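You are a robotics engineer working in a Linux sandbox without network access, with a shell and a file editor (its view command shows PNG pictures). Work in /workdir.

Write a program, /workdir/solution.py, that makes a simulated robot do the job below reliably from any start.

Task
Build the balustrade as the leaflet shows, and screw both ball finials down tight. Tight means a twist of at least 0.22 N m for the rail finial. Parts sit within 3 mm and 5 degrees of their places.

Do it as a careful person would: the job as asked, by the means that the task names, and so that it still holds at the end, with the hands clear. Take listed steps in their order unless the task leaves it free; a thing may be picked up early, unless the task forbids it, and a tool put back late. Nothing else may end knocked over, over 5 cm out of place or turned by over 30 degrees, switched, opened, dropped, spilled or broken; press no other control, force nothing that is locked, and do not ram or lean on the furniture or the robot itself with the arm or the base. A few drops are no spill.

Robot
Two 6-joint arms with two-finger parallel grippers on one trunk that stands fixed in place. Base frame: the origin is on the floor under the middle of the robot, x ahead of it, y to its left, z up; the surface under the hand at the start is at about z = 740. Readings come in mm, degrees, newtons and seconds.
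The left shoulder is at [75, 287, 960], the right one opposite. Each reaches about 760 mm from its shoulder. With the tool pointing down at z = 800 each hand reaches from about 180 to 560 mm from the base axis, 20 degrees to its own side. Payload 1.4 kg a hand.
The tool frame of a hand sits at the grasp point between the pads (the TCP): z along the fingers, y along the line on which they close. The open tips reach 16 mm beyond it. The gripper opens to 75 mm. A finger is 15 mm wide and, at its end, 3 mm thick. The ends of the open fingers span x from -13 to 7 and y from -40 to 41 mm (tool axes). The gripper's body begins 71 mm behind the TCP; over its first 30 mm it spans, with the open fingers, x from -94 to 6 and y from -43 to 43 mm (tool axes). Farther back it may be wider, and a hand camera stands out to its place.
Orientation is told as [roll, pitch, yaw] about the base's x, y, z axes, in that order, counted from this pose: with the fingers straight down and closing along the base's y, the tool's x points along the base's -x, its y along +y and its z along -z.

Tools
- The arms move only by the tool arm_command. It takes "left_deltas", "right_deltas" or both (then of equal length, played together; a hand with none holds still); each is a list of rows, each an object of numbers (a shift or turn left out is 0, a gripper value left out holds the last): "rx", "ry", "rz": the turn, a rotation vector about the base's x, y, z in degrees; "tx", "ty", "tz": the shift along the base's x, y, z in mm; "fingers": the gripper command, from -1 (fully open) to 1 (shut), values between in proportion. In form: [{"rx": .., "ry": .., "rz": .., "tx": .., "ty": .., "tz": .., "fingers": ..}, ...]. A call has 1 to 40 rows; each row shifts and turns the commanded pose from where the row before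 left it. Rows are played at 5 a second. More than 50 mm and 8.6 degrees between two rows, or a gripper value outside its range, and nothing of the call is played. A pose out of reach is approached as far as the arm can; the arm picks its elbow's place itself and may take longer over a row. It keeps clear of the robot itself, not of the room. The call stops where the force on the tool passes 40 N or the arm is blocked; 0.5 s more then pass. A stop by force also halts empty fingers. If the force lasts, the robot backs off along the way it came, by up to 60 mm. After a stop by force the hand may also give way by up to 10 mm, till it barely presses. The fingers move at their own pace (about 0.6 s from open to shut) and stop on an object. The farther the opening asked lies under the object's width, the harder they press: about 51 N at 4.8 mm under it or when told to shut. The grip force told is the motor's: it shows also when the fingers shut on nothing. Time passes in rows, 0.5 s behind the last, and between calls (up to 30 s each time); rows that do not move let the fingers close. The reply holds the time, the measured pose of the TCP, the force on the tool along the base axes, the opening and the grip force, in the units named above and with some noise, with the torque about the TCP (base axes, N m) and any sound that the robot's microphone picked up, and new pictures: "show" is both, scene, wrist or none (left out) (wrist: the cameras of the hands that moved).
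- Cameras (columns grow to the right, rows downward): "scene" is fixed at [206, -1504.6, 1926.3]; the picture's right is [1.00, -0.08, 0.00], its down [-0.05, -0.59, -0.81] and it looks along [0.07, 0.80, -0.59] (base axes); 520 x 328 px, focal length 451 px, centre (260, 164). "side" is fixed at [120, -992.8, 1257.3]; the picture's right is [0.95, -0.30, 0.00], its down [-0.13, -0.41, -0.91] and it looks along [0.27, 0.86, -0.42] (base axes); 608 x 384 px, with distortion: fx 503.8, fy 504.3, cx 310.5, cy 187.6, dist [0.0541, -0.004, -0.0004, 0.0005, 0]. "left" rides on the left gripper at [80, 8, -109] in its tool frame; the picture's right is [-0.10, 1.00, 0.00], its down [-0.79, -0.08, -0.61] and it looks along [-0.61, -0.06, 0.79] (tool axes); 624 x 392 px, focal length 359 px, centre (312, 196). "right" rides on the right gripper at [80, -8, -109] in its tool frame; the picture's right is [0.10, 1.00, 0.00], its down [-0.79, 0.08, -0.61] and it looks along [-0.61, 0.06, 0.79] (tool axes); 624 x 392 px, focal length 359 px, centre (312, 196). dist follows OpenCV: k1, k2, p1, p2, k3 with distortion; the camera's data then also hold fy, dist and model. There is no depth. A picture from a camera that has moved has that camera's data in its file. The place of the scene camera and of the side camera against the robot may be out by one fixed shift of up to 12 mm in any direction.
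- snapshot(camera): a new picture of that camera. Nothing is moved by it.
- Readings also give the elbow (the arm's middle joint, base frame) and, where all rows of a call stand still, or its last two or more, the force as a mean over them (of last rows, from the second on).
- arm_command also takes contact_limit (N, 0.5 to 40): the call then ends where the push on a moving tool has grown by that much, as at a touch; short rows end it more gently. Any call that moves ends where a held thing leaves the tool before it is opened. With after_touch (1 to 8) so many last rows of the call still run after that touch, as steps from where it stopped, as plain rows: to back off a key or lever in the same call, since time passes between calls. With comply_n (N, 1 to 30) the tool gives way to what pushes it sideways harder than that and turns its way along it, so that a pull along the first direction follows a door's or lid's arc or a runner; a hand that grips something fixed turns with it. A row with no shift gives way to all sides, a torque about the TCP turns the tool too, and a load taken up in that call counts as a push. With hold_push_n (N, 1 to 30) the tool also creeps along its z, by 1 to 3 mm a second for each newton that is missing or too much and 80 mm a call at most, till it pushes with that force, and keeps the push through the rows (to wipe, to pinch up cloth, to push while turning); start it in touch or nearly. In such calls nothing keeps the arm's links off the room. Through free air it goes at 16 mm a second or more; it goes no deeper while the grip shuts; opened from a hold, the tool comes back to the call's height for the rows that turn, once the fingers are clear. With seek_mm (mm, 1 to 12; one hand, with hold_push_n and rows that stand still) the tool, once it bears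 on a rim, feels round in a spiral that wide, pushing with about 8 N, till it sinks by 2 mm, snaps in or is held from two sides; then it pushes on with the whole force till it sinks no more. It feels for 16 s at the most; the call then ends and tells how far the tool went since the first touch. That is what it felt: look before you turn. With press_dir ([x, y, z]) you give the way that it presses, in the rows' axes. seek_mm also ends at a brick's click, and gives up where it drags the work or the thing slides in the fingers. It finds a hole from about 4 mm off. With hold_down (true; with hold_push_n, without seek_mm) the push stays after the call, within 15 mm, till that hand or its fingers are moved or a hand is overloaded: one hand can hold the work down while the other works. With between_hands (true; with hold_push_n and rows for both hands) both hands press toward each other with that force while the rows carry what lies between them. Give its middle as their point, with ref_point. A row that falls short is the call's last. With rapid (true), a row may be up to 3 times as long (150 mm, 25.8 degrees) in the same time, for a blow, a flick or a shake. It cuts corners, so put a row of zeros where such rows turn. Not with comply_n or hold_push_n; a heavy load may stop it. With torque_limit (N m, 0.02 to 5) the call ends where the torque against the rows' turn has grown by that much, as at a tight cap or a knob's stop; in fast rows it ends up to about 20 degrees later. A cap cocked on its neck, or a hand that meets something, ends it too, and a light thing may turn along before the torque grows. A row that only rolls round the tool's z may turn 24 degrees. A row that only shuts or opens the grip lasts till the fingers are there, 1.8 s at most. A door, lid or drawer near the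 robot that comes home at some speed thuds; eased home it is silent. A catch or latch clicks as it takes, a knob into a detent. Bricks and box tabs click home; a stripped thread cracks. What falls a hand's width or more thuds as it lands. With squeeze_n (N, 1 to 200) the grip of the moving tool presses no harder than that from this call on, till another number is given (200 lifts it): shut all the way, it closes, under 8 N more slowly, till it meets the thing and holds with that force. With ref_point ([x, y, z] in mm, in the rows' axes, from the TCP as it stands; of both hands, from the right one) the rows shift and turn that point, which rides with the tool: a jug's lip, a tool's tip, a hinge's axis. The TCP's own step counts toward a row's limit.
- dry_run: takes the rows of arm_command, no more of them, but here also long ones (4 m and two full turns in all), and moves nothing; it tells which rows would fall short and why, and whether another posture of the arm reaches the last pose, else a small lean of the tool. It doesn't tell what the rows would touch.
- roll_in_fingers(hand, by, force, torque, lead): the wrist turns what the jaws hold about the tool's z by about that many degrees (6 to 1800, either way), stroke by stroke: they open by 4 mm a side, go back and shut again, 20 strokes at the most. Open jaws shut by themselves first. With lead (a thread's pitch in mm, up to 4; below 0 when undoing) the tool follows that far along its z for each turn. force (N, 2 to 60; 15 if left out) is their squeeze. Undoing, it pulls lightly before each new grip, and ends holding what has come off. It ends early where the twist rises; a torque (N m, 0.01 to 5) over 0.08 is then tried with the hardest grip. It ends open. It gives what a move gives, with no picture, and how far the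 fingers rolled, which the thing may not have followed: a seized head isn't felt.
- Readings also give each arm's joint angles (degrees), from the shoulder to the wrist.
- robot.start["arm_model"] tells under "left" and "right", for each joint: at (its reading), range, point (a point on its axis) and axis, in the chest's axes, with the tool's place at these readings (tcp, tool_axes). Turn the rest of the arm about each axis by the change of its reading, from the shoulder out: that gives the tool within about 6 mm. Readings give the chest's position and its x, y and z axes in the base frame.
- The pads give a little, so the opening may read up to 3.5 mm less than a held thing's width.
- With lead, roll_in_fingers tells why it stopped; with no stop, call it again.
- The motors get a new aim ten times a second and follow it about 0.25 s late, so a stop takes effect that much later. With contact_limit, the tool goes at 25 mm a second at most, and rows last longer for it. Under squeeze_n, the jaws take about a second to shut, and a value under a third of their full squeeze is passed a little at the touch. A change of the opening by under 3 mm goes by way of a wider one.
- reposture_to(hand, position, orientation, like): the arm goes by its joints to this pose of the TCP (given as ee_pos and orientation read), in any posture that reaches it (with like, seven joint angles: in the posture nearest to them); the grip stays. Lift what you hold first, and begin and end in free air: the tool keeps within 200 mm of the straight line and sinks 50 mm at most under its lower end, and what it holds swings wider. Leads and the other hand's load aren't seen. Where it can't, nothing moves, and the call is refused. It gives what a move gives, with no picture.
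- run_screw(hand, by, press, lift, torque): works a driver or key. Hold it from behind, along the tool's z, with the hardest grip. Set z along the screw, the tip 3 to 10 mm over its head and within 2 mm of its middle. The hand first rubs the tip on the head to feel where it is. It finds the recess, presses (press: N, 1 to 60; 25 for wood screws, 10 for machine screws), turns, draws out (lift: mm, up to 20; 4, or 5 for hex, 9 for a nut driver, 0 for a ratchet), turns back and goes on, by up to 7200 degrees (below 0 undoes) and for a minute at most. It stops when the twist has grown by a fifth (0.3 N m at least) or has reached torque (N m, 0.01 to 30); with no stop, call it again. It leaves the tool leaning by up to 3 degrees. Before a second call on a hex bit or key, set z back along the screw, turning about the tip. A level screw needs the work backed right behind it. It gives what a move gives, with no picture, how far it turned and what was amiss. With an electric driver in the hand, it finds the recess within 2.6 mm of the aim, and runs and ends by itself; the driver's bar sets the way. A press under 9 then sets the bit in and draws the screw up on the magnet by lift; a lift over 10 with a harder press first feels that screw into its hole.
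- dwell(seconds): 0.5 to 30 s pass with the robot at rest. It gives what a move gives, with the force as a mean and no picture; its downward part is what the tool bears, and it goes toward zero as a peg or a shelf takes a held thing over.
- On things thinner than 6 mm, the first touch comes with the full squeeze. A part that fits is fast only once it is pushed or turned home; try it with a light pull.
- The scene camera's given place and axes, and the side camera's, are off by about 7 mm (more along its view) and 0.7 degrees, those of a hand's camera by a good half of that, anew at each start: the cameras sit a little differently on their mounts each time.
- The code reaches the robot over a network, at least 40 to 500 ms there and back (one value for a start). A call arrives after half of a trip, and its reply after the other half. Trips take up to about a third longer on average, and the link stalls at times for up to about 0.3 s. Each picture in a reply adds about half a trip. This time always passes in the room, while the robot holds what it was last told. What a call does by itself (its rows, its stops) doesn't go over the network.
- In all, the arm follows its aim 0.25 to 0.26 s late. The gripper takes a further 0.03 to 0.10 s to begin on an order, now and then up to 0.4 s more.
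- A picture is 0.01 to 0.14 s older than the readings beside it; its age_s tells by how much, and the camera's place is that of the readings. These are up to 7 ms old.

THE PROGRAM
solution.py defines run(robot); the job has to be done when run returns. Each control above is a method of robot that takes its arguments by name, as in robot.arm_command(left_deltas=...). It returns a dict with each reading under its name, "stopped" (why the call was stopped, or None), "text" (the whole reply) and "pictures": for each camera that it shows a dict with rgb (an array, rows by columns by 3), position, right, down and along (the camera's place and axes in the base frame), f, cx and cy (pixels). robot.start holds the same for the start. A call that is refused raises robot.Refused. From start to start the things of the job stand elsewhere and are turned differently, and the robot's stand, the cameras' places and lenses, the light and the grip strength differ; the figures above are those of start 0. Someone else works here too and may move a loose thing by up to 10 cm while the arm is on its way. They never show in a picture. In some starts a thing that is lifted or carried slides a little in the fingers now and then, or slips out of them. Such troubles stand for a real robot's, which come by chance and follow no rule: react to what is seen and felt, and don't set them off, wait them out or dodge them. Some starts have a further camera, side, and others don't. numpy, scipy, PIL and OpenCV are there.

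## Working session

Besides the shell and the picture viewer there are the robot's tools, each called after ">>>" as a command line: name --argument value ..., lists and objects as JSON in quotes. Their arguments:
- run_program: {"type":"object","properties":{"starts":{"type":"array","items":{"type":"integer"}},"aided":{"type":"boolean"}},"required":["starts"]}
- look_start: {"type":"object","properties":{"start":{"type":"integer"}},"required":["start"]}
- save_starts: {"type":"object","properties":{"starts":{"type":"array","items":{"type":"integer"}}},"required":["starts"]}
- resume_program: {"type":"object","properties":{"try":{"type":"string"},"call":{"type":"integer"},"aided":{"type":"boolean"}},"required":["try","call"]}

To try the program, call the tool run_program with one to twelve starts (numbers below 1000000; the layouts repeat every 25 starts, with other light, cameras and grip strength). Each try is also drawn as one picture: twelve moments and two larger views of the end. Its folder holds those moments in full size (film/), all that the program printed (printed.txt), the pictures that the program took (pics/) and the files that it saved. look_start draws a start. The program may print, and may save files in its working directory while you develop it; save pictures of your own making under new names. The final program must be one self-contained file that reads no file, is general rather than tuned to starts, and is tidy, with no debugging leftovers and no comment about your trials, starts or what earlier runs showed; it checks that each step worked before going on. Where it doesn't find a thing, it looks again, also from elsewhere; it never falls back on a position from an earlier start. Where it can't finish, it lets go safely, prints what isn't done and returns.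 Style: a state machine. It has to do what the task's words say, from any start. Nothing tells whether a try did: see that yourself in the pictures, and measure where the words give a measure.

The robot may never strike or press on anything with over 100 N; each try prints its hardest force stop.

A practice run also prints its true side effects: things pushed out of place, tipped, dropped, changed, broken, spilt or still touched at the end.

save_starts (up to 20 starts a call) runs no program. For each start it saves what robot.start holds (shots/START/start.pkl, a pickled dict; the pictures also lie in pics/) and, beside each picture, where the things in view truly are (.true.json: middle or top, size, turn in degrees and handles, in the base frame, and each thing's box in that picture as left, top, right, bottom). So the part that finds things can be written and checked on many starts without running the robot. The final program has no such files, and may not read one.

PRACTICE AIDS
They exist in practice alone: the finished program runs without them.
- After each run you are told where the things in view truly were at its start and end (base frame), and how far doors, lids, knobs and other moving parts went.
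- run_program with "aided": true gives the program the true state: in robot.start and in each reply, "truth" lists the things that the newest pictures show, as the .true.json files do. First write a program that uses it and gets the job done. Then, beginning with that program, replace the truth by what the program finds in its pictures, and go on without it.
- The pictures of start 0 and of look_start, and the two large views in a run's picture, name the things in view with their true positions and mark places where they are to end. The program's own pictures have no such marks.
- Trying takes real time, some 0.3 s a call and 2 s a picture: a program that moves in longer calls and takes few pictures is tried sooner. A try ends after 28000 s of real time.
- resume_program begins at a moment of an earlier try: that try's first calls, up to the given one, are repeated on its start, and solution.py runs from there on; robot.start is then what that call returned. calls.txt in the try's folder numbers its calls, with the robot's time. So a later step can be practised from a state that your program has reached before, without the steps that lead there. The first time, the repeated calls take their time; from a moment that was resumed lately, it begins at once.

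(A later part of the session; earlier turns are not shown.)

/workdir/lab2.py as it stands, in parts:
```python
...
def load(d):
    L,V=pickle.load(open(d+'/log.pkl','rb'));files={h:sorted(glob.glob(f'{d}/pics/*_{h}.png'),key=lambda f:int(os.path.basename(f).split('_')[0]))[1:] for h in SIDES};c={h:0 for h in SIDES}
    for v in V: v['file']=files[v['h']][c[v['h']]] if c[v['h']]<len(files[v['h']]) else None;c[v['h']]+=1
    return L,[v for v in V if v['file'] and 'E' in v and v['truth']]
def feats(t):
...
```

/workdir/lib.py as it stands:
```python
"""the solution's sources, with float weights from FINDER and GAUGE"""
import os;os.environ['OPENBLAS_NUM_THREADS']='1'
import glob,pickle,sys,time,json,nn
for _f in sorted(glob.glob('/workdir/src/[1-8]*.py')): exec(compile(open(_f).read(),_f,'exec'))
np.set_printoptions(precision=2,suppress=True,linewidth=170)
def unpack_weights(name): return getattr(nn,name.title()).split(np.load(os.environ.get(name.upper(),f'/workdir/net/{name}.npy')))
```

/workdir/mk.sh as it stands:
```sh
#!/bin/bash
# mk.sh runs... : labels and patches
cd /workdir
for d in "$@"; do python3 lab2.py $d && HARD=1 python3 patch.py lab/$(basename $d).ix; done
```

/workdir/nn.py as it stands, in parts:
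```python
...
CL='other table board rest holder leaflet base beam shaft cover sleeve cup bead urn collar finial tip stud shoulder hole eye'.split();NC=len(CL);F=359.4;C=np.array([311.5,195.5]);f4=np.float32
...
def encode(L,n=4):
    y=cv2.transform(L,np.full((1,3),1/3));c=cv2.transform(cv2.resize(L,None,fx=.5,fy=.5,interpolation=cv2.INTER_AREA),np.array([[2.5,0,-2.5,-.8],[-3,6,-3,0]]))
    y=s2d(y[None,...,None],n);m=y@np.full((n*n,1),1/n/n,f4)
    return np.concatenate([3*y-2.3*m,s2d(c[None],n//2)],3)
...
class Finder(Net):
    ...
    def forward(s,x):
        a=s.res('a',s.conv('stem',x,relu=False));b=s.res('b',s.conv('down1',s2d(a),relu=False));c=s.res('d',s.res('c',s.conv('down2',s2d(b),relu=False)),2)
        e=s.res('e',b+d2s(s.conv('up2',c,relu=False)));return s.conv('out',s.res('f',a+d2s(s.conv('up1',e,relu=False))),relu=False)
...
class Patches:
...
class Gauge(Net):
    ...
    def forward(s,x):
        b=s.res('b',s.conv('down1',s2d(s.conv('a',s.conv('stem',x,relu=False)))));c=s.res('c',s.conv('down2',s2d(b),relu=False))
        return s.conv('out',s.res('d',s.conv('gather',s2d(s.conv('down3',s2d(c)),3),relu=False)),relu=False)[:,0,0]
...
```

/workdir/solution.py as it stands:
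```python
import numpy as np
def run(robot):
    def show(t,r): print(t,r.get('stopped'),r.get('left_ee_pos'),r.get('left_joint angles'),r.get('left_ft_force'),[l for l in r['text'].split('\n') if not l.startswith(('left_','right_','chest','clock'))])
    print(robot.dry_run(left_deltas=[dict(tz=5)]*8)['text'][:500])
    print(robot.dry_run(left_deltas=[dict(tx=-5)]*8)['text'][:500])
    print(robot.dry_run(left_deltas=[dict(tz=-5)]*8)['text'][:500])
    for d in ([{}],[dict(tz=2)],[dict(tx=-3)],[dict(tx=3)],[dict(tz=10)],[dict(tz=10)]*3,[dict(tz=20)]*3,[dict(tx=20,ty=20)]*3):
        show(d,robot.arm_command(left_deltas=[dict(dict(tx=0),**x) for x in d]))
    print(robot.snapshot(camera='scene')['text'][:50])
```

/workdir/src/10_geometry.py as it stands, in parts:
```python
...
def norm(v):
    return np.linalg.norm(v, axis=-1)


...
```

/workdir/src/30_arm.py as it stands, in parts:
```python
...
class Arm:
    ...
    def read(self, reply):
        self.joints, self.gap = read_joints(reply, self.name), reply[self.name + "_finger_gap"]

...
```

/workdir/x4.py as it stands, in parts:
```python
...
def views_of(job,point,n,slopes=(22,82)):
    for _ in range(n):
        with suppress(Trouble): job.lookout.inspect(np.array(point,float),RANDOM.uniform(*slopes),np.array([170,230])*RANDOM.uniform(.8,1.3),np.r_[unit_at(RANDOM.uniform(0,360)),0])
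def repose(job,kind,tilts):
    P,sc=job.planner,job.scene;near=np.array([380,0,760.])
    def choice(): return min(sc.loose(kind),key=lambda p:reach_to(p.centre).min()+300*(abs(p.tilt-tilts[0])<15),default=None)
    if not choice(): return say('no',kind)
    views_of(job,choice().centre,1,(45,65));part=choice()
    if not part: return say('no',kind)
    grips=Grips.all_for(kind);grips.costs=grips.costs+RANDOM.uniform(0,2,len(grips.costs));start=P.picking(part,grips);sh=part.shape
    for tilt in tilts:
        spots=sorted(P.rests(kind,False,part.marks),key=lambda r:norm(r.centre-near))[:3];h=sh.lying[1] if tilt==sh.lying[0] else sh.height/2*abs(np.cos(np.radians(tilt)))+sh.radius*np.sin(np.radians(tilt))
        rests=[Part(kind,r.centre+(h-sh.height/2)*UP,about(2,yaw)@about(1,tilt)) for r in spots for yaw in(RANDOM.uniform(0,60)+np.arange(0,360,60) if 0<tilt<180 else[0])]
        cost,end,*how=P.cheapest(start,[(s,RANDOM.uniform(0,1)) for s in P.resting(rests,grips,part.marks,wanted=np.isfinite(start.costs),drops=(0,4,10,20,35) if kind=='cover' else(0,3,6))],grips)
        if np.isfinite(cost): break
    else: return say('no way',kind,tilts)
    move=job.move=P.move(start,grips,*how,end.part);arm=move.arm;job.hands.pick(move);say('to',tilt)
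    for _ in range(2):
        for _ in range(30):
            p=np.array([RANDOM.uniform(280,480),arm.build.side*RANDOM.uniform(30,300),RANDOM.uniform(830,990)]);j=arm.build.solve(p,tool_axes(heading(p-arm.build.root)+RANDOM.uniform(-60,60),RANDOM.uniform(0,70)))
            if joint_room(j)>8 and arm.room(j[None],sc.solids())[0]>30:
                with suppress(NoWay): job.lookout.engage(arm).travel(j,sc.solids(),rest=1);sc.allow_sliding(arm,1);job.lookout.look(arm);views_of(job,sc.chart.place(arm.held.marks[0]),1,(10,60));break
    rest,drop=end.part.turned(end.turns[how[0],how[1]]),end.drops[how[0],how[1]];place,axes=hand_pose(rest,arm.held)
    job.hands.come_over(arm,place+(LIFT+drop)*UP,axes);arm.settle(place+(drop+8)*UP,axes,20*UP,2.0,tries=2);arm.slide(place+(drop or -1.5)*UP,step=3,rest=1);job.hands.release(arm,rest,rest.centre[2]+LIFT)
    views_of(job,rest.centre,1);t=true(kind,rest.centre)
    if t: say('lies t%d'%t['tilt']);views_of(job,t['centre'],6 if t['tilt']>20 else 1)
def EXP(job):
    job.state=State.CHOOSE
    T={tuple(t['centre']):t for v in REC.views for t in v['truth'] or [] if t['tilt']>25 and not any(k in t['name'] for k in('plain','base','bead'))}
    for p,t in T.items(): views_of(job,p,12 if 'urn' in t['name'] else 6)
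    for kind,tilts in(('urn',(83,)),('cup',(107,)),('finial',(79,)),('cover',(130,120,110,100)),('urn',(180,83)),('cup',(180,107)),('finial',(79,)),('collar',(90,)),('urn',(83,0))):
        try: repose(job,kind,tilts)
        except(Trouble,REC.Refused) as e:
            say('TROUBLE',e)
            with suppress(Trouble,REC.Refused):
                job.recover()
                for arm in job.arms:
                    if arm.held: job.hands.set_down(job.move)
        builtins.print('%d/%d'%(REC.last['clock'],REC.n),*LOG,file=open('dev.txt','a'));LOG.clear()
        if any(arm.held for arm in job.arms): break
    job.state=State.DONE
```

View /workdir/v/t.png

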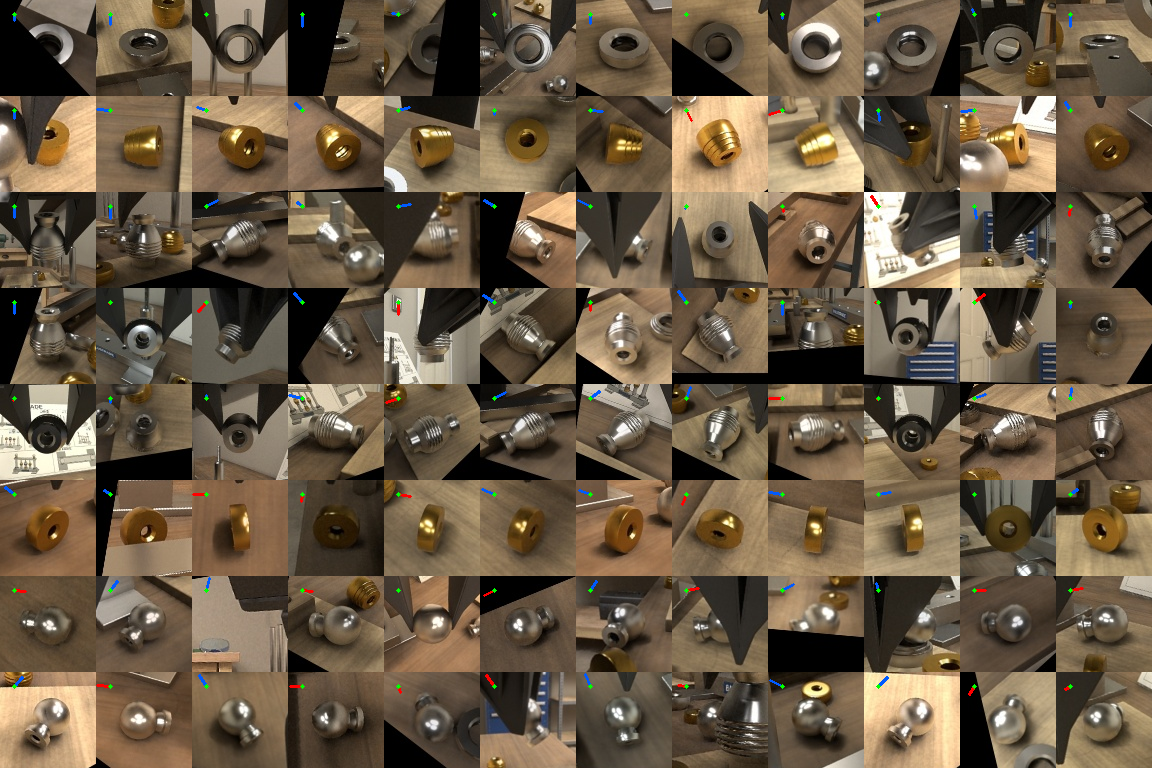

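```bash
cd /workdir; ls -la net/ | tail -22; cat net/gauge.q; tail -3 net/g5.log; python3 - <<'E'
s=open('x4.py').read()
s=s.replace("""(('urn',(83,)),('cup',(107,)),('finial',(79,)),('cover',(130,120,110,100)),('urn',(180,83)),('cup',(180,107)),('finial',(79,)),('collar',(90,)),('urn',(83,0)))""",
"""(('urn',(100,83)),('cup',(107,100,90,80)),('finial',(79,)),('cover',(120,110,100)),('urn',(180,170,83)),('cup',(180,160,107)),('sleeve',(90,)),('collar',(90,)),('urn',(83,)),('finial',(79,)),('urn',(180,0,83)),('bead',(90,)),('cup',(107,0)))""")
s=s.replace("if kind=='cover' else(0,3,6)","if kind in('cover','cup') else(0,3,6)").replace("views_of(job,t['centre'],6 if t['tilt']>20 else 1)","views_of(job,t['centre'],(9 if t['tilt']>170 and kind=='urn' else 6) if t['tilt']>20 else 1)")
open('x4.py','w').write(s)
E
python3 build.py dev x4.py; BOOST="{'019_':1.5,'021_':2,'022_':2,'023_':2}" PROCS=2 nohup python3 train.py Gauge net/g6.npy 28 0.003 net/g5.npy > net/g6.log 2>&1 &
```

```text
-rw-r--r--  1 agent agent     964 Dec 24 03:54 f3.log
-rw-r--r--  1 agent agent  967616 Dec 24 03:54 f3.npy
-rw-r--r--  1 agent agent     961 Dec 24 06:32 f4.log
-rw-r--r--  1 agent agent  967616 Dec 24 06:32 f4.npy
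lrwxrwxrwx  1 agent agent       6 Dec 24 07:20 finder.npy -> f4.npy
-rw-r--r--  1 agent agent       5 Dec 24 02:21 finder.q
-rw-r--r--  1 agent agent  999680 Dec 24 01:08 g1.npy
-rw-r--r--  1 agent agent    1140 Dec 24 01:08 g1.txt
-rw-r--r--  1 agent agent    1149 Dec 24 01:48 g2.log
-rw-r--r--  1 agent agent  999680 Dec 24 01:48 g2.npy
-rw-r--r--  1 agent agent    1153 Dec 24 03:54 g3.log
-rw-r--r--  1 agent agent  999680 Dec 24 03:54 g3.npy
-rw-r--r--  1 agent agent    1145 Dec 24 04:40 g4.log
-rw-r--r--  1 agent agent  999680 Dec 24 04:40 g4.npy
-rw-r--r--  1 agent agent    1155 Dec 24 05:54 g5.log
-rw-r--r--  1 agent agent  999680 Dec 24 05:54 g5.npy
lrwxrwxrwx  1 agent agent       6 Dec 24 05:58 gauge.npy -> g5.npy
-rw-r--r--  1 agent agent       5 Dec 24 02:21 gauge.q
-rw-r--r--  1 agent agent 1397056 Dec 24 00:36 r1.npy
-rw-r--r--  1 agent agent    1874 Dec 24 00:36 r1.txt
-rw-r--r--  1 agent agent 1397056 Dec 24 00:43 x1.npy
-rw-r--r--  1 agent agent 1397056 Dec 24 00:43 x2.npy
0.04
37 min step 16929 ce 0.1226 hit 0.9738 off 0.0607 scale 0.0445 axis 0.1350
40 min step 17605 ce 0.1178 hit 0.9762 off 0.0595 scale 0.0437 axis 0.1312
done 17709
640033 chars
```

>>> run_program --starts '[255,273,280,200,203,207,238,243,215,212,220,224]' --aided true

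```text
start 255: the program ran to its end; ended at 1326 s after 504 calls; force stops 0; side effects: none; picture: runs/024_start255/film.png
truly, at the start (base frame, mm): balustrade base middle [512.0, -145.0, 844.0], turned -93.0 degrees; post foot cover middle [383.0, 156.0, 764.0], turned -19.0 degrees; post foot cover middle [315.0, 317.0, 749.0], turned 70.0 degrees; plain baluster middle [508.0, 213.0, 837.0], turned -93.0 degrees; plain baluster middle [505.0, 153.0, 837.0], turned -93.0 degrees; plain baluster middle [503.0, 93.0, 837.0], turned -93.0 degrees; baluster sleeve middle [258.0, -18.0, 763.0], turned 169.0 degrees; baluster cup middle [407.0, 307.0, 758.0], turned 178.0 degrees; baluster sleeve middle [503.0, 47.0, 778.0], turned -172.0 degrees; baluster bead middle [468.0, -344.0, 771.0], turned 172.0 degrees; baluster bead middle [375.0, -597.0, 756.0], turned -57.0 degrees; slim urn middle [443.0, -640.0, 771.0], turned -127.0 degrees; top rail middle [319.0, -148.0, 771.0], turned -92.0 degrees; finial collar middle [290.0, -375.0, 761.0], turned -90.0 degrees; finial collar middle [394.0, -265.0, 746.0], turned 176.0 degrees; rail finial middle [542.0, -524.0, 778.0], turned 37.0 degrees
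truly, at the end (base frame, mm): balustrade base middle [512.0, -145.0, 844.0], turned -93.0 degrees; post foot cover middle [383.0, 156.0, 764.0], turned -19.0 degrees; post foot cover middle [288.0, 168.0, 764.0], turned 125.0 degrees; plain baluster middle [508.0, 213.0, 837.0], turned -93.0 degrees; plain baluster middle [505.0, 153.0, 837.0], turned -93.0 degrees; plain baluster middle [503.0, 93.0, 837.0], turned -93.0 degrees; baluster sleeve middle [238.0, -140.0, 751.0], turned -172.0 degrees; baluster cup middle [310.0, 86.0, 773.0], turned 90.0 degrees; baluster sleeve middle [504.0, 47.0, 778.0], turned -172.0 degrees; baluster bead middle [372.0, -374.0, 771.0], turned 160.0 degrees; baluster bead middle [375.0, -597.0, 756.0], turned -57.0 degrees; slim urn middle [399.0, -17.0, 771.0], turned 110.0 degrees; top rail middle [319.0, -148.0, 771.0], turned -92.0 degrees; finial collar middle [290.0, -375.0, 761.0], turned -90.0 degrees; finial collar middle [394.0, -265.0, 746.0], turned 176.0 degrees; rail finial middle [546.0, -524.0, 778.0], turned 32.0 degrees
filled 0 troubles 0 cpu 45

start 273: the program ran to its end; ended at 1551 s after 566 calls; force stops 0; side effects: none; picture: runs/024_start273/film.png
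truly, at the start (base frame, mm): balustrade base middle [458.0, 0.0, 844.0], turned -89.0 degrees; post foot cover middle [391.0, 464.0, 749.0], turned -16.0 degrees; post foot cover middle [255.0, 446.0, 757.0], turned -170.0 degrees; plain baluster middle [472.0, 365.0, 837.0], turned -92.0 degrees; plain baluster middle [470.0, 305.0, 837.0], turned -92.0 degrees; plain baluster middle [468.0, 245.0, 837.0], turned -92.0 degrees; baluster sleeve middle [316.0, 116.0, 763.0], turned 85.0 degrees; baluster cup middle [376.0, 286.0, 770.0], turned 103.0 degrees; baluster sleeve middle [337.0, 220.0, 778.0], turned -9.0 degrees; baluster bead middle [366.0, -204.0, 771.0], turned 39.0 degrees; baluster bead middle [400.0, -483.0, 756.0], turned 56.0 degrees; slim urn middle [577.0, -321.0, 771.0], turned -75.0 degrees; top rail middle [253.0, 13.0, 771.0], turned -92.0 degrees; finial collar middle [240.0, -225.0, 761.0], turned -90.0 degrees; finial collar middle [348.0, -40.0, 746.0], turned -81.0 degrees; rail finial middle [247.0, -448.0, 763.0], turned -126.0 degrees
truly, at the end (base frame, mm): balustrade base middle [458.0, 0.0, 844.0], turned -89.0 degrees; post foot cover middle [391.0, 464.0, 749.0], turned -16.0 degrees; post foot cover middle [397.0, 258.0, 764.0], turned -177.0 degrees; plain baluster middle [472.0, 365.0, 837.0], turned -92.0 degrees; plain baluster middle [471.0, 305.0, 837.0], turned -92.0 degrees; plain baluster middle [469.0, 245.0, 837.0], turned -92.0 degrees; baluster sleeve middle [316.0, 116.0, 763.0], turned 85.0 degrees; baluster cup middle [386.0, -220.0, 773.0], turned 42.0 degrees; baluster sleeve middle [319.0, 239.0, 767.0], turned -176.0 degrees; baluster bead middle [383.0, -359.0, 775.0], turned -63.0 degrees;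 baluster bead middle [400.0, -483.0, 756.0], turned 56.0 degrees; slim urn middle [279.0, -270.0, 777.0], turned -59.0 degrees; top rail middle [253.0, 13.0, 771.0], turned -92.0 degrees; finial collar middle [341.0, 41.0, 758.0], turned -77.0 degrees; finial collar middle [348.0, -40.0, 746.0], turned -81.0 degrees; rail finial middle [343.0, -278.0, 772.0], turned -147.0 degrees
filled 0 troubles 0 cpu 46

start 280: the program ran to its end; ended at 1501 s after 578 calls; force stops 0; side effects: none; picture: runs/024_start280/film.png
truly, at the start (base frame, mm): balustrade base middle [512.0, -145.0, 844.0], turned -93.0 degrees; post foot cover middle [383.0, 156.0, 764.0], turned -19.0 degrees; post foot cover middle [315.0, 317.0, 749.0], turned 70.0 degrees; plain baluster middle [508.0, 213.0, 837.0], turned -93.0 degrees; plain baluster middle [505.0, 153.0, 837.0], turned -93.0 degrees; plain baluster middle [503.0, 93.0, 837.0], turned -93.0 degrees; baluster sleeve middle [258.0, -18.0, 763.0], turned 169.0 degrees; baluster cup middle [407.0, 307.0, 758.0], turned 178.0 degrees; baluster sleeve middle [503.0, 47.0, 778.0], turned -172.0 degrees; baluster bead middle [468.0, -344.0, 771.0], turned 172.0 degrees; baluster bead middle [375.0, -597.0, 756.0], turned -57.0 degrees; slim urn middle [443.0, -640.0, 771.0], turned -127.0 degrees; top rail middle [319.0, -148.0, 771.0], turned -92.0 degrees; finial collar middle [290.0, -375.0, 761.0], turned -90.0 degrees; finial collar middle [394.0, -265.0, 746.0], turned 176.0 degrees; rail finial middle [542.0, -524.0, 778.0], turned 37.0 degrees
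truly, at the end (base frame, mm): balustrade base middle [512.0, -145.0, 844.0], turned -93.0 degrees; post foot cover middle [346.0, 118.0, 764.0], turned -14.0 degrees; post foot cover middle [284.0, 161.0, 764.0], turned 128.0 degrees; plain baluster middle [508.0, 213.0, 837.0], turned -93.0 degrees; plain baluster middle [505.0, 153.0, 837.0], turned -93.0 degrees; plain baluster middle [503.0, 93.0, 837.0], turned -93.0 degrees; baluster sleeve middle [423.0, -177.0, 752.0], turned -13.0 degrees; baluster cup middle [346.0, 339.0, 758.0], turned 167.0 degrees; baluster sleeve middle [503.0, 47.0, 778.0], turned -172.0 degrees; baluster bead middle [284.0, 80.0, 775.0], turned -29.0 degrees; baluster bead middle [375.0, -597.0, 756.0], turned -57.0 degrees; slim urn middle [396.0, 70.0, 779.0], turned 158.0 degrees; top rail middle [319.0, -148.0, 771.0], turned -92.0 degrees; finial collar middle [419.0, -106.0, 758.0], turned -86.0 degrees; finial collar middle [394.0, -265.0, 746.0], turned 176.0 degrees; rail finial middle [542.0, -524.0, 778.0], turned 37.0 degrees
filled 0 troubles 0 cpu 47

start 200: the program ran to its end; ended at 1223 s after 450 calls; force stops 0; side effects: none; picture: runs/024_start200/film.png
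truly, at the start (base frame, mm): balustrade base middle [389.0, -48.0, 844.0], turned 93.0 degrees; post foot cover middle [319.0, 243.0, 764.0], turned 120.0 degrees; post foot cover middle [211.0, 284.0, 764.0], turned 46.0 degrees; plain baluster middle [454.0, 360.0, 837.0], turned -85.0 degrees; plain baluster middle [459.0, 300.0, 837.0], turned -85.0 degrees; plain baluster middle [464.0, 241.0, 837.0], turned -85.0 degrees; baluster sleeve middle [558.0, 90.0, 763.0], turned -71.0 degrees; baluster cup middle [313.0, 430.0, 755.0], turned -69.0 degrees; baluster sleeve middle [184.0, -18.0, 763.0], turned -103.0 degrees; baluster bead middle [522.0, -15.0, 756.0], turned -40.0 degrees; baluster bead middle [493.0, -277.0, 771.0], turned 75.0 degrees; slim urn middle [482.0, -354.0, 786.0], turned 59.0 degrees; top rail middle [258.0, -14.0, 771.0], turned -84.0 degrees; finial collar middle [240.0, -275.0, 761.0], turned -90.0 degrees; finial collar middle [240.0, -345.0, 761.0], turned -90.0 degrees; rail finial middle [367.0, -490.0, 763.0], turned -150.0 degrees
truly, at the end (base frame, mm): balustrade base middle [389.0, -48.0, 844.0], turned 93.0 degrees; post foot cover middle [319.0, 243.0, 764.0], turned 120.0 degrees; post foot cover middle [211.0, 284.0, 764.0], turned 46.0 degrees; plain baluster middle [454.0, 360.0, 837.0], turned -85.0 degrees; plain baluster middle [459.0, 300.0, 837.0], turned -85.0 degrees; plain baluster middle [464.0, 241.0, 837.0], turned -85.0 degrees; baluster sleeve middle [558.0, 90.0, 763.0], turned -71.0 degrees; baluster cup middle [488.0, 66.0, 758.0], turned -30.0 degrees; baluster sleeve middle [184.0, -18.0, 763.0], turned -103.0 degrees; baluster bead middle [522.0, -15.0, 756.0], turned -40.0 degrees; baluster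 bead middle [463.0, -278.0, 775.0], turned -16.0 degrees; slim urn middle [500.0, 141.0, 771.0], turned -152.0 degrees; top rail middle [258.0, -14.0, 771.0], turned -84.0 degrees; finial collar middle [364.0, -318.0, 773.0], turned -25.0 degrees; finial collar middle [246.0, -340.0, 761.0], turned -90.0 degrees; rail finial middle [310.0, -282.0, 771.0], turned -5.0 degrees
filled 0 troubles 0 cpu 36

start 203: the program ran to its end; ended at 1407 s after 547 calls; force stops 0; side effects: none; picture: runs/024_start203/film.png
truly, at the start (base frame, mm): balustrade base middle [450.0, 10.0, 844.0], turned -90.0 degrees; post foot cover middle [268.0, 270.0, 764.0], turned -66.0 degrees; post foot cover middle [253.0, 496.0, 749.0], turned 52.0 degrees; plain baluster middle [430.0, 404.0, 837.0], turned -90.0 degrees; plain baluster middle [430.0, 344.0, 837.0], turned -90.0 degrees; plain baluster middle [430.0, 284.0, 837.0], turned -90.0 degrees; baluster sleeve middle [551.0, 262.0, 763.0], turned -18.0 degrees; baluster cup middle [347.0, -1.0, 755.0], turned -25.0 degrees; baluster sleeve middle [333.0, 171.0, 763.0], turned -128.0 degrees; baluster bead middle [200.0, -363.0, 771.0], turned 126.0 degrees; baluster bead middle [291.0, -325.0, 771.0], turned 71.0 degrees; slim urn middle [557.0, 7.0, 771.0], turned -77.0 degrees; top rail middle [253.0, 9.0, 771.0], turned -87.0 degrees; finial collar middle [226.0, -220.0, 761.0], turned -91.0 degrees; finial collar middle [263.0, -445.0, 746.0], turned -15.0 degrees; rail finial middle [373.0, -431.0, 763.0], turned -32.0 degrees
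truly, at the end (base frame, mm): balustrade base middle [450.0, 10.0, 844.0], turned -90.0 degrees; post foot cover middle [383.0, -281.0, 764.0], turned -112.0 degrees; post foot cover middle [253.0, 496.0, 749.0], turned 52.0 degrees; plain baluster middle [430.0, 404.0, 837.0], turned -90.0 degrees; plain baluster middle [430.0, 344.0, 837.0], turned -90.0 degrees; plain baluster middle [430.0, 284.0, 837.0], turned -90.0 degrees; baluster sleeve middle [551.0, 262.0, 763.0], turned -18.0 degrees; baluster cup middle [318.0, 181.0, 758.0], turned 173.0 degrees; baluster sleeve middle [320.0, -223.0, 767.0], turned 176.0 degrees; baluster bead middle [444.0, -224.0, 774.0], turned 138.0 degrees; baluster bead middle [291.0, -325.0, 771.0], turned 71.0 degrees; slim urn middle [364.0, 21.0, 771.0], turned 133.0 degrees; top rail middle [253.0, 9.0, 771.0], turned -87.0 degrees; finial collar middle [295.0, 281.0, 773.0], turned 165.0 degrees; finial collar middle [263.0, -445.0, 746.0], turned -15.0 degrees; rail finial middle [339.0, -40.0, 756.0], turned 148.0 degrees
filled 0 troubles 0 cpu 44

start 207: the program ran to its end; ended at 1212 s after 433 calls; force stops 0; side effects: none; picture: runs/024_start207/film.png
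truly, at the start (base frame, mm): balustrade base middle [500.0, 60.0, 844.0], turned -90.0 degrees; post foot cover middle [371.0, 531.0, 749.0], turned -112.0 degrees; post foot cover middle [373.0, 308.0, 764.0], turned -3.0 degrees; plain baluster middle [510.0, 425.0, 837.0], turned -90.0 degrees; plain baluster middle [510.0, 365.0, 837.0], turned -90.0 degrees; plain baluster middle [510.0, 305.0, 837.0], turned -90.0 degrees; baluster sleeve middle [405.0, 124.0, 763.0], turned 174.0 degrees; baluster cup middle [394.0, 207.0, 755.0], turned 18.0 degrees; baluster sleeve middle [380.0, 47.0, 763.0], turned -94.0 degrees; baluster bead middle [363.0, -174.0, 771.0], turned -98.0 degrees; baluster bead middle [480.0, -150.0, 771.0], turned -157.0 degrees; slim urn middle [515.0, -343.0, 786.0], turned 26.0 degrees; top rail middle [311.0, 77.0, 771.0], turned -89.0 degrees; finial collar middle [350.0, -405.0, 746.0], turned 36.0 degrees; finial collar middle [290.0, -245.0, 761.0], turned -90.0 degrees; rail finial middle [238.0, -322.0, 763.0], turned -173.0 degrees
truly, at the end (base frame, mm): balustrade base middle [500.0, 60.0, 844.0], turned -90.0 degrees; post foot cover middle [371.0, 531.0, 749.0], turned -112.0 degrees; post foot cover middle [277.0, -209.0, 764.0], turned 159.0 degrees; plain baluster middle [510.0, 365.0, 837.0], turned -90.0 degrees; plain baluster middle [510.0, 305.0, 837.0], turned -90.0 degrees; baluster sleeve middle [243.0, 2.0, 752.0], turned 11.0 degrees; baluster cup middle [369.0, 103.0, 755.0], turned 91.0 degrees; baluster sleeve middle [380.0, 47.0, 763.0], turned -94.0 degrees; baluster bead middle [372.0, 303.0, 775.0], turned 30.0 degrees; baluster bead middle [480.0, -150.0, 771.0], turned -157.0 degrees; slim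 urn middle [375.0, -249.0, 777.0], turned -158.0 degrees; top rail middle [312.0, 79.0, 771.0], turned -89.0 degrees; finial collar middle [350.0, -405.0, 746.0], turned 36.0 degrees; finial collar middle [449.0, 281.0, 772.0], turned -2.0 degrees; rail finial middle [440.0, -221.0, 771.0], turned 3.0 degrees; rail finial middle [305.0, -317.0, 772.0], turned -21.0 degrees
filled 0 troubles 0 cpu 35

start 238: the program ran to its end; ended at 1248 s after 494 calls; force stops 0; side effects: none; picture: runs/024_start238/film.png
truly, at the start (base frame, mm): balustrade base middle [450.0, -40.0, 844.0], turned -90.0 degrees; post foot cover middle [366.0, 382.0, 764.0], turned -166.0 degrees; post foot cover middle [210.0, 387.0, 761.0], turned 75.0 degrees; plain baluster middle [451.0, 337.0, 837.0], turned -87.0 degrees; plain baluster middle [454.0, 277.0, 837.0], turned -87.0 degrees; plain baluster middle [457.0, 217.0, 837.0], turned -87.0 degrees; baluster sleeve middle [495.0, 179.0, 778.0], turned 13.0 degrees; baluster cup middle [542.0, 252.0, 755.0], turned 25.0 degrees; baluster sleeve middle [331.0, 210.0, 778.0], turned -134.0 degrees; baluster bead middle [287.0, -505.0, 756.0], turned -13.0 degrees; baluster bead middle [214.0, -170.0, 756.0], turned 50.0 degrees; slim urn middle [533.0, -316.0, 762.0], turned 75.0 degrees; top rail middle [273.0, -11.0, 761.0], turned -122.0 degrees; finial collar middle [240.0, -275.0, 761.0], turned -90.0 degrees; finial collar middle [240.0, -345.0, 761.0], turned -90.0 degrees; rail finial middle [446.0, -237.0, 778.0], turned 69.0 degrees
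truly, at the end (base frame, mm): balustrade base middle [450.0, -40.0, 844.0], turned -90.0 degrees; post foot cover middle [365.0, 382.0, 764.0], turned -166.0 degrees; post foot cover middle [352.0, -234.0, 764.0], turned -45.0 degrees; plain baluster middle [451.0, 337.0, 837.0], turned -87.0 degrees; plain baluster middle [454.0, 277.0, 837.0], turned -87.0 degrees; plain baluster middle [457.0, 217.0, 837.0], turned -87.0 degrees; baluster sleeve middle [495.0, 179.0, 778.0], turned 13.0 degrees; baluster cup middle [299.0, 316.0, 773.0], turned -28.0 degrees; baluster sleeve middle [281.0, 199.0, 767.0], turned -31.0 degrees; baluster bead middle [287.0, -505.0, 756.0], turned -13.0 degrees; baluster bead middle [214.0, -170.0, 756.0], turned 50.0 degrees; slim urn middle [343.0, 219.0, 777.0], turned -169.0 degrees; top rail middle [273.0, -11.0, 761.0], turned -122.0 degrees; finial collar middle [366.0, 161.0, 761.0], turned -47.0 degrees; finial collar middle [242.0, -342.0, 761.0], turned -90.0 degrees; rail finial middle [322.0, -319.0, 772.0], turned -114.0 degrees
filled 0 troubles 0 cpu 42

start 243: the program ran to its end; ended at 1352 s after 541 calls; force stops 0; side effects: none; picture: runs/024_start243/film.png
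truly, at the start (base frame, mm): balustrade base middle [504.0, 26.0, 844.0], turned 171.0 degrees; post foot cover middle [526.0, 339.0, 749.0], turned 125.0 degrees; post foot cover middle [235.0, 377.0, 764.0], turned 65.0 degrees; plain baluster middle [460.0, 375.0, 837.0], turned -90.0 degrees; plain baluster middle [460.0, 315.0, 837.0], turned -90.0 degrees; plain baluster middle [460.0, 255.0, 837.0], turned -90.0 degrees; baluster sleeve middle [458.0, 450.0, 763.0], turned 120.0 degrees; baluster cup middle [305.0, 265.0, 770.0], turned -144.0 degrees; baluster sleeve middle [411.0, 357.0, 778.0], turned -94.0 degrees; baluster bead middle [455.0, -394.0, 771.0], turned 49.0 degrees; baluster bead middle [324.0, -366.0, 771.0], turned 20.0 degrees; slim urn middle [535.0, -245.0, 761.0], turned -114.0 degrees; top rail middle [285.0, 5.0, 771.0], turned -96.0 degrees; finial collar middle [240.0, -225.0, 761.0], turned -90.0 degrees; finial collar middle [219.0, -443.0, 746.0], turned 80.0 degrees; rail finial middle [393.0, -201.0, 778.0], turned -171.0 degrees
truly, at the end (base frame, mm): balustrade base middle [504.0, 26.0, 844.0], turned 171.0 degrees; post foot cover middle [526.0, 339.0, 749.0], turned 125.0 degrees; post foot cover middle [505.0, -52.0, 749.0], turned 45.0 degrees; plain baluster middle [454.0, 379.0, 837.0], turned -89.0 degrees; plain baluster middle [460.0, 315.0, 837.0], turned -90.0 degrees; plain baluster middle [460.0, 255.0, 837.0], turned -90.0 degrees; baluster sleeve middle [458.0, 450.0, 763.0], turned 120.0 degrees; baluster cup middle [579.0, 215.0, 758.0], turned 105.0 degrees; baluster sleeve middle [364.0, -138.0, 752.0], turned 28.0 degrees; baluster bead middle [455.0, -394.0, 771.0], turned 49.0 degrees;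 baluster bead middle [361.0, -54.0, 759.0], turned 102.0 degrees; slim urn middle [317.0, -222.0, 786.0], turned -2.0 degrees; top rail middle [285.0, 5.0, 771.0], turned -96.0 degrees; finial collar middle [240.0, -225.0, 761.0], turned -90.0 degrees; finial collar middle [219.0, -443.0, 746.0], turned 80.0 degrees; rail finial middle [458.0, -142.0, 757.0], turned 7.0 degrees
filled 0 troubles 0 cpu 42

start 215: the program ran to its end; ended at 1458 s after 537 calls; force stops 0; side effects: none; picture: runs/024_start215/film.png
truly, at the start (base frame, mm): balustrade base middle [400.0, -90.0, 844.0], turned -90.0 degrees; post foot cover middle [281.0, 239.0, 764.0], turned -119.0 degrees; post foot cover middle [391.0, 379.0, 749.0], turned 8.0 degrees; plain baluster middle [410.0, 275.0, 837.0], turned -90.0 degrees; plain baluster middle [410.0, 215.0, 837.0], turned -90.0 degrees; plain baluster middle [410.0, 155.0, 837.0], turned -90.0 degrees; baluster sleeve middle [215.0, 197.0, 778.0], turned -54.0 degrees; baluster cup middle [199.0, 362.0, 755.0], turned 50.0 degrees; baluster sleeve middle [310.0, 82.0, 763.0], turned -5.0 degrees; baluster bead middle [291.0, -282.0, 771.0], turned -46.0 degrees; baluster bead middle [219.0, -567.0, 756.0], turned 43.0 degrees; slim urn middle [288.0, -416.0, 786.0], turned -179.0 degrees; top rail middle [205.0, -95.0, 771.0], turned -94.0 degrees; finial collar middle [190.0, -325.0, 761.0], turned -90.0 degrees; finial collar middle [190.0, -395.0, 761.0], turned -90.0 degrees; rail finial middle [230.0, -501.0, 778.0], turned -97.0 degrees
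truly, at the end (base frame, mm): balustrade base middle [400.0, -90.0, 844.0], turned -90.0 degrees; post foot cover middle [314.0, 198.0, 764.0], turned -21.0 degrees; post foot cover middle [391.0, 379.0, 749.0], turned 8.0 degrees; plain baluster middle [411.0, 275.0, 837.0], turned -90.0 degrees; plain baluster middle [411.0, 215.0, 837.0], turned -90.0 degrees; plain baluster middle [412.0, 155.0, 837.0], turned -90.0 degrees; baluster sleeve middle [581.0, 103.0, 751.0], turned -142.0 degrees; baluster cup middle [254.0, 137.0, 773.0], turned 78.0 degrees; baluster sleeve middle [310.0, 82.0, 763.0], turned -6.0 degrees; baluster bead middle [541.0, 17.0, 760.0], turned 9.0 degrees; baluster bead middle [219.0, -567.0, 756.0], turned 43.0 degrees; slim urn middle [355.0, 141.0, 786.0], turned 130.0 degrees; top rail middle [205.0, -95.0, 771.0], turned -94.0 degrees; finial collar middle [190.0, -325.0, 761.0], turned -90.0 degrees; finial collar middle [190.0, -395.0, 761.0], turned -90.0 degrees; rail finial middle [313.0, -116.0, 757.0], turned 165.0 degrees
filled 0 troubles 0 cpu 48

start 212: the program ran to its end; ended at 1480 s after 536 calls; force stops 0; side effects: none; picture: runs/024_start212/film.png
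truly, at the start (base frame, mm): balustrade base middle [524.0, -41.0, 844.0], turned -179.0 degrees; post foot cover middle [526.0, 286.0, 757.0], turned 34.0 degrees; post foot cover middle [335.0, 233.0, 764.0], turned -82.0 degrees; plain baluster middle [463.0, 265.0, 837.0], turned -91.0 degrees; plain baluster middle [462.0, 205.0, 837.0], turned -91.0 degrees; plain baluster middle [461.0, 145.0, 837.0], turned -91.0 degrees; baluster sleeve middle [218.0, 341.0, 763.0], turned -39.0 degrees; baluster cup middle [345.0, 372.0, 755.0], turned 151.0 degrees; baluster sleeve middle [335.0, 60.0, 763.0], turned -99.0 degrees; baluster bead middle [274.0, -469.0, 771.0], turned -90.0 degrees; baluster bead middle [444.0, -497.0, 771.0], turned -31.0 degrees; slim urn middle [296.0, -287.0, 786.0], turned -30.0 degrees; top rail middle [260.0, -90.0, 771.0], turned -90.0 degrees; finial collar middle [329.0, -205.0, 746.0], turned 137.0 degrees; finial collar middle [413.0, -170.0, 746.0], turned 90.0 degrees; rail finial middle [349.0, -418.0, 778.0], turned 14.0 degrees
truly, at the end (base frame, mm): balustrade base middle [524.0, -41.0, 844.0], turned -179.0 degrees; post foot cover middle [526.0, 286.0, 757.0], turned 34.0 degrees; plain baluster middle [463.0, 265.0, 837.0], turned -91.0 degrees; plain baluster middle [462.0, 205.0, 837.0], turned -91.0 degrees; plain baluster middle [461.0, 145.0, 837.0], turned -91.0 degrees; baluster cup middle [332.0, -143.0, 758.0], turned 34.0 degrees; baluster sleeve middle [335.0, 60.0, 763.0], turned -99.0 degrees; baluster bead middle [464.0, -320.0, 775.0], turned 22.0 degrees; baluster bead middle [444.0, -497.0, 771.0], turned -31.0 degrees; slim urn middle [360.0, 161.0, 786.0], turned 155.0 degrees; top rail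 middle [260.0, -90.0, 771.0], turned -90.0 degrees; finial collar middle [329.0, -205.0, 746.0], turned 137.0 degrees; finial collar middle [413.0, -170.0, 746.0], turned 90.0 degrees; rail finial middle [524.0, -159.0, 756.0], turned 0.0 degrees; rail finial middle [341.0, -342.0, 771.0], turned -18.0 degrees; top rail rest middle [260.0, -90.0, 751.0], turned -90.0 degrees
filled 0 troubles 0 cpu 39

start 220: the program ran to its end; ended at 1635 s after 529 calls; force stops 0; side effects: none; picture: runs/024_start220/film.png
truly, at the start (base frame, mm): balustrade base middle [506.0, 0.0, 844.0], turned -89.0 degrees; post foot cover middle [449.0, 311.0, 764.0], turned -23.0 degrees; post foot cover middle [275.0, 243.0, 764.0], turned 19.0 degrees; plain baluster middle [510.0, 374.0, 837.0], turned -89.0 degrees; plain baluster middle [511.0, 314.0, 837.0], turned -89.0 degrees; plain baluster middle [511.0, 254.0, 837.0], turned -89.0 degrees; baluster sleeve middle [416.0, 161.0, 751.0], turned -179.0 degrees; baluster cup middle [424.0, 485.0, 755.0], turned -115.0 degrees; baluster sleeve middle [252.0, 392.0, 778.0], turned 127.0 degrees; baluster bead middle [389.0, -81.0, 756.0], turned -11.0 degrees; baluster bead middle [288.0, -310.0, 771.0], turned 69.0 degrees; slim urn middle [532.0, -342.0, 786.0], turned -46.0 degrees; top rail middle [304.0, -10.0, 771.0], turned -90.0 degrees; finial collar middle [290.0, -225.0, 761.0], turned -90.0 degrees; finial collar middle [298.0, -448.0, 746.0], turned 78.0 degrees; rail finial middle [341.0, -200.0, 778.0], turned -80.0 degrees
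truly, at the end (base frame, mm): balustrade base middle [506.0, 0.0, 844.0], turned -89.0 degrees; post foot cover middle [449.0, 311.0, 764.0], turned -23.0 degrees; post foot cover middle [412.0, -248.0, 764.0], turned 173.0 degrees; plain baluster middle [510.0, 374.0, 837.0], turned -89.0 degrees; plain baluster middle [511.0, 314.0, 837.0], turned -89.0 degrees; plain baluster middle [511.0, 254.0, 837.0], turned -89.0 degrees; baluster sleeve middle [416.0, 161.0, 751.0], turned -179.0 degrees; baluster cup middle [399.0, -17.0, 755.0], turned -164.0 degrees; baluster sleeve middle [300.0, 263.0, 767.0], turned 69.0 degrees; baluster bead middle [389.0, -81.0, 756.0], turned -11.0 degrees; baluster bead middle [298.0, -358.0, 775.0], turned -3.0 degrees; slim urn middle [376.0, 242.0, 786.0], turned -158.0 degrees; top rail middle [303.0, -10.0, 771.0], turned -89.0 degrees; finial collar middle [492.0, -224.0, 772.0], turned -167.0 degrees; finial collar middle [298.0, -448.0, 746.0], turned 78.0 degrees; rail finial middle [498.0, -356.0, 772.0], turned 121.0 degrees
filled 0 troubles 0 cpu 48

start 224: the program ran to its end; ended at 1338 s after 532 calls; force stops 0; side effects: none; picture: runs/024_start224/film.png
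truly, at the start (base frame, mm): balustrade base middle [589.0, -84.0, 844.0], turned -17.0 degrees; post foot cover middle [514.0, 364.0, 757.0], turned 121.0 degrees; post foot cover middle [358.0, 255.0, 764.0], turned -122.0 degrees; plain baluster middle [510.0, 286.0, 837.0], turned -97.0 degrees; plain baluster middle [502.0, 226.0, 837.0], turned -97.0 degrees; plain baluster middle [494.0, 167.0, 837.0], turned -97.0 degrees; baluster sleeve middle [267.0, 311.0, 778.0], turned -178.0 degrees; baluster cup middle [353.0, 341.0, 770.0], turned -17.0 degrees; baluster sleeve middle [240.0, -124.0, 763.0], turned 7.0 degrees; baluster bead middle [452.0, -453.0, 771.0], turned -35.0 degrees; baluster bead middle [370.0, -550.0, 756.0], turned -178.0 degrees; slim urn middle [557.0, -336.0, 786.0], turned 158.0 degrees; top rail middle [310.0, -90.0, 771.0], turned -90.0 degrees; finial collar middle [305.0, -320.0, 761.0], turned -90.0 degrees; finial collar middle [429.0, -547.0, 746.0], turned -140.0 degrees; rail finial middle [373.0, -161.0, 763.0], turned -67.0 degrees
truly, at the end (base frame, mm): balustrade base middle [589.0, -84.0, 844.0], turned -17.0 degrees; post foot cover middle [514.0, 364.0, 757.0], turned 121.0 degrees; post foot cover middle [361.0, 218.0, 764.0], turned -45.0 degrees; plain baluster middle [510.0, 286.0, 837.0], turned -97.0 degrees; plain baluster middle [502.0, 226.0, 837.0], turned -97.0 degrees; plain baluster middle [494.0, 167.0, 837.0], turned -97.0 degrees; baluster sleeve middle [578.0, 10.0, 752.0], turned 64.0 degrees; baluster cup middle [381.0, 78.0, 758.0], turned -93.0 degrees; baluster sleeve middle [240.0, -124.0, 763.0], turned 7.0 degrees; baluster bead middle [452.0, -452.0, 771.0], turned -35.0 degrees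; baluster bead middle [245.0, -63.0, 760.0], turned -15.0 degrees; slim urn middle [383.0, 0.0, 771.0], turned 82.0 degrees; top rail middle [310.0, -90.0, 771.0], turned -90.0 degrees; finial collar middle [418.0, 173.0, 773.0], turned 108.0 degrees; finial collar middle [429.0, -547.0, 746.0], turned -140.0 degrees; rail finial middle [382.0, -98.0, 757.0], turned -157.0 degrees
filled 0 troubles 0 cpu 41
```

```bash
cd /workdir; cat net/g6.log; cat runs/024_start*/dev.txt | grep -a -o "TROUBLE.\{0,70\}\|Error.*" | sort | uniq -c; sed -i "s/    return L,\[v for v in V if v\['file'\]/    for v in V: v['truth']=[t for t in v['truth'] or [] if t['name'] in LB.KIND]\n&/" lab2.py; (for d in runs/024_start2{00,03,07,12,15,20}; do ./mk.sh $d; done > mk1.log 2>&1 &) ; for d in runs/024_start2{24,38,43,55,73,80}; do ./mk.sh $d; done > mk2.log 2>&1; sleep 15; cat mk1.log mk2.log | cut -c1-60
```

```text
95729 items 249888 weights
2 min step 2811 ce 0.3125 hit 0.9108 off 0.0873 scale 0.0619 axis 0.2457
4 min step 4764 ce 0.2914 hit 0.9176 off 0.0871 scale 0.0628 axis 0.2393
5 min step 7080 ce 0.2735 hit 0.9252 off 0.0845 scale 0.0607 axis 0.2286
7 min step 9021 ce 0.2515 hit 0.9319 off 0.0821 scale 0.0590 axis 0.2179
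9 min step 10881 ce 0.2341 hit 0.9382 off 0.0796 scale 0.0571 axis 0.2078
11 min step 12518 ce 0.2201 hit 0.9422 off 0.0765 scale 0.0551 axis 0.1972
13 min step 14110 ce 0.2028 hit 0.9465 off 0.0744 scale 0.0535 axis 0.1891
15 min step 15608 ce 0.1945 hit 0.9514 off 0.0728 scale 0.0519 axis 0.1845
17 min step 17098 ce 0.1779 hit 0.9569 off 0.0702 scale 0.0503 axis 0.1755
18 min step 18521 ce 0.1676 hit 0.9590 off 0.0686 scale 0.0492 axis 0.1697
20 min step 19857 ce 0.1615 hit 0.9618 off 0.0670 scale 0.0478 axis 0.1622
22 min step 21274 ce 0.1527 hit 0.9650 off 0.0651 scale 0.0466 axis 0.1561
24 min step 22611 ce 0.1408 hit 0.9686 off 0.0638 scale 0.0451 axis 0.1507
26 min step 23855 ce 0.1334 hit 0.9709 off 0.0623 scale 0.0443 axis 0.1457
28 min step 25043 ce 0.1327 hit 0.9712 off 0.0615 scale 0.0437 axis 0.1418
done 25405
      1 TROUBLE the bead is no longer where it was
      1 TROUBLE the left arm finds no clear way
      1 TROUBLE the left arm was held up: stopped in row 7 (left hand): the held thin
      1 TROUBLE the left arm was held up: stopped in row 8 (left hand): the held thin
      1 TROUBLE the right arm was held up: out of reach
      1 TROUBLE the right arm was held up: stopped in row 1 (right hand): the held th
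      1 TROUBLE the right arm was held up: stopped in row 8 (right hand): the held th
      1 TROUBLE the urn has been moved
runs/024_start200 145 gauge [ 0.4  0.5 -0.1 -0.  -0.   0.1] 
runs/024_start203 180 gauge [-0.4  0.3 -0.1 -0.  -0.  -0. ] 
runs/024_start207 86 gauge [ 0.   0.1 -0.1 -0.  -0.1  0.1] p
runs/024_start212 181 gauge [-0.  -0.3 -0.1  0.  -0.1  0.1] 
runs/024_start215 181 gauge [ 0.2  1.8 -0.  -0.  -0.  -0.1] 
runs/024_start220 173 gauge [ 0.3  0.5 -0.  -0.  -0.  -0. ] 
runs/024_start224 179 gauge [-0.1 -0.3 -0.2  0.  -0.   0.1] 
runs/024_start238 169 gauge [-0.7  0.3 -0.1  0.   0.   0.1] 
runs/024_start243 185 gauge [-0.2 -0.7 -0.2  0.  -0.   0. ] 
runs/024_start255 171 gauge [-1.5  0.7  0.   0.   0.   0.1] 
runs/024_start273 195 gauge [ 0.3  0.4 -0.2  0.  -0.   0.1] 
runs/024_start280 198 gauge [-0.1 -0.2 -0.2  0.  -0.1  0.1] 
```

```bash
cd /workdir; cat > ev3.py <<'E'
"""ev3.py glob nets... : kind and sense of centred patches, for usual and odd poses"""
from nn import *
D=Patches(sorted(f[:-3] for f in glob.glob(sys.argv[1])));P=D.I;J=np.flatnonzero((P['kind']>8)&(P['kind']<16)&(P['size']>20)&(P['doubt']==0));a=P['axis'][J];K=P['kind'][J]
X=[]
for j in J:
    im=cv2.warpAffine(D.read(j),np.array([[1.5,0,55.5-1.5*23.5],[0,1.5,55.5-1.5*23.5]]),(48,48),flags=cv2.WARP_INVERSE_MAP|cv2.INTER_LINEAR);X.append(np.log(im+f4(12))-f4(4.5))
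odd=(abs(a[:,0])>.1)|(a[:,1]>0)|(a[:,2]>.1)
for f in sys.argv[2:]:
    net=Gauge(np.load(f));o=np.vstack([net.forward(encode(np.vstack(X[i:i+64]),2).reshape(-1,24,24,6)) for i in range(0,len(X),64)]);hit=o[:,1:13].argmax(1)+9==K;top=(o[:,23:26]*.5*a).sum(1)
    S=(o[:,17:23]*.5)[:,[[0,3,4],[3,1,5],[4,5,2]]];ax=np.linalg.eigh(S)[1][:,:,2];ang=np.degrees(np.arccos(np.clip(abs((ax*a).sum(1)),0,1)));print(f)
    for k in range(9,16):
        print('  %-7s'%CL[k],*('%s n%4d miss %4.1f%% sense %4.1f%% ang %4.1f/%4.1f off %.3f |'%(n,m.sum(),100-100*hit[m].mean(),100*(top[m]<0).mean()*(k in(9,11,13,15)),*np.percentile(ang[m],[50,90]),np.median(np.linalg.norm(o[m,13:15]*.2,axis=1))) for n,m in(('usual',(K==k)&~odd),('odd',(K==k)&odd)) if m.any()))
E
python3 ev3.py 'lab/024*.ix' net/g5.npy net/g6.npy; ls runs/024_start207/pics/*.png | wc -l; tail -3 runs/024_start207/dev.txt | cut -c1-300
```

```text
net/g5.npy
  cover   usual n 396 miss  0.0% sense  0.0% ang  2.5/ 6.1 off 0.025 | odd n 401 miss  3.5% sense 81.5% ang  5.0/14.4 off 0.042 |
  sleeve  usual n 590 miss  0.8% sense  0.0% ang  2.1/ 5.1 off 0.029 | odd n 292 miss  2.4% sense  0.0% ang  3.9/13.1 off 0.043 |
  cup     usual n  64 miss  0.0% sense  0.0% ang  2.0/ 3.8 off 0.022 | odd n 663 miss  9.4% sense  9.7% ang  4.6/13.4 off 0.040 |
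  bead    usual n 313 miss  1.3% sense  0.0% ang  1.9/ 3.8 off 0.018 | odd n 135 miss  6.7% sense  0.0% ang  3.3/ 8.9 off 0.034 |
  urn     usual n  80 miss  2.5% sense  0.0% ang  2.5/ 6.3 off 0.028 | odd n 924 miss  6.8% sense 18.5% ang  5.2/16.5 off 0.043 |
  collar  usual n 243 miss  0.8% sense  0.0% ang  1.9/ 5.6 off 0.018 | odd n 118 miss 22.9% sense  0.0% ang  6.4/16.2 off 0.044 |
  finial  usual n 353 miss  1.4% sense  0.3% ang  3.7/14.8 off 0.025 | odd n 560 miss 10.7% sense  3.0% ang 12.6/43.2 off 0.041 |
net/g6.npy
  cover   usual n 396 miss  0.0% sense  0.5% ang  2.5/ 5.6 off 0.023 | odd n 401 miss  1.2% sense  1.0% ang  2.5/ 7.5 off 0.027 |
  sleeve  usual n 590 miss  1.4% sense  0.0% ang  2.2/ 5.8 off 0.028 | odd n 292 miss  3.1% sense  0.0% ang  3.3/10.7 off 0.040 |
  cup     usual n  64 miss  0.0% sense  0.0% ang  2.2/ 4.4 off 0.021 | odd n 663 miss  2.1% sense  1.2% ang  3.4/ 8.0 off 0.033 |
  bead    usual n 313 miss  0.6% sense  0.0% ang  1.9/ 3.7 off 0.018 | odd n 135 miss  8.1% sense  0.0% ang  3.2/ 6.6 off 0.035 |
  urn     usual n  80 miss  1.2% sense  1.2% ang  2.4/ 5.8 off 0.026 | odd n 924 miss  1.5% sense  3.0% ang  3.3/ 8.1 off 0.033 |
  collar  usual n 243 miss  0.0% sense  0.0% ang  1.9/ 4.5 off 0.019 | odd n 118 miss  0.8% sense  0.0% ang  2.8/ 6.1 off 0.035 |
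  finial  usual n 353 miss  0.6% sense  0.0% ang  4.4/17.5 off 0.025 | odd n 560 miss  2.0% sense  1.1% ang  8.3/24.9 off 0.045 |
130
1040/377 urn R-115 [ 379. -247.  770.] t85 REST TROUBLE the urn has been moved
1125/407 bead L50 [ 361. -174.  771.] t0 REST e [nan nan nan] gap 37.7 to 90 rel 
1211/433 cup R160 [382. -80. 755.] t180 REST e [-2.3  0.6  0.4] gap 36.6 to 107 rel  MISREAD sleeve cover t0 MISREAD cup bead t0 lies t0
```

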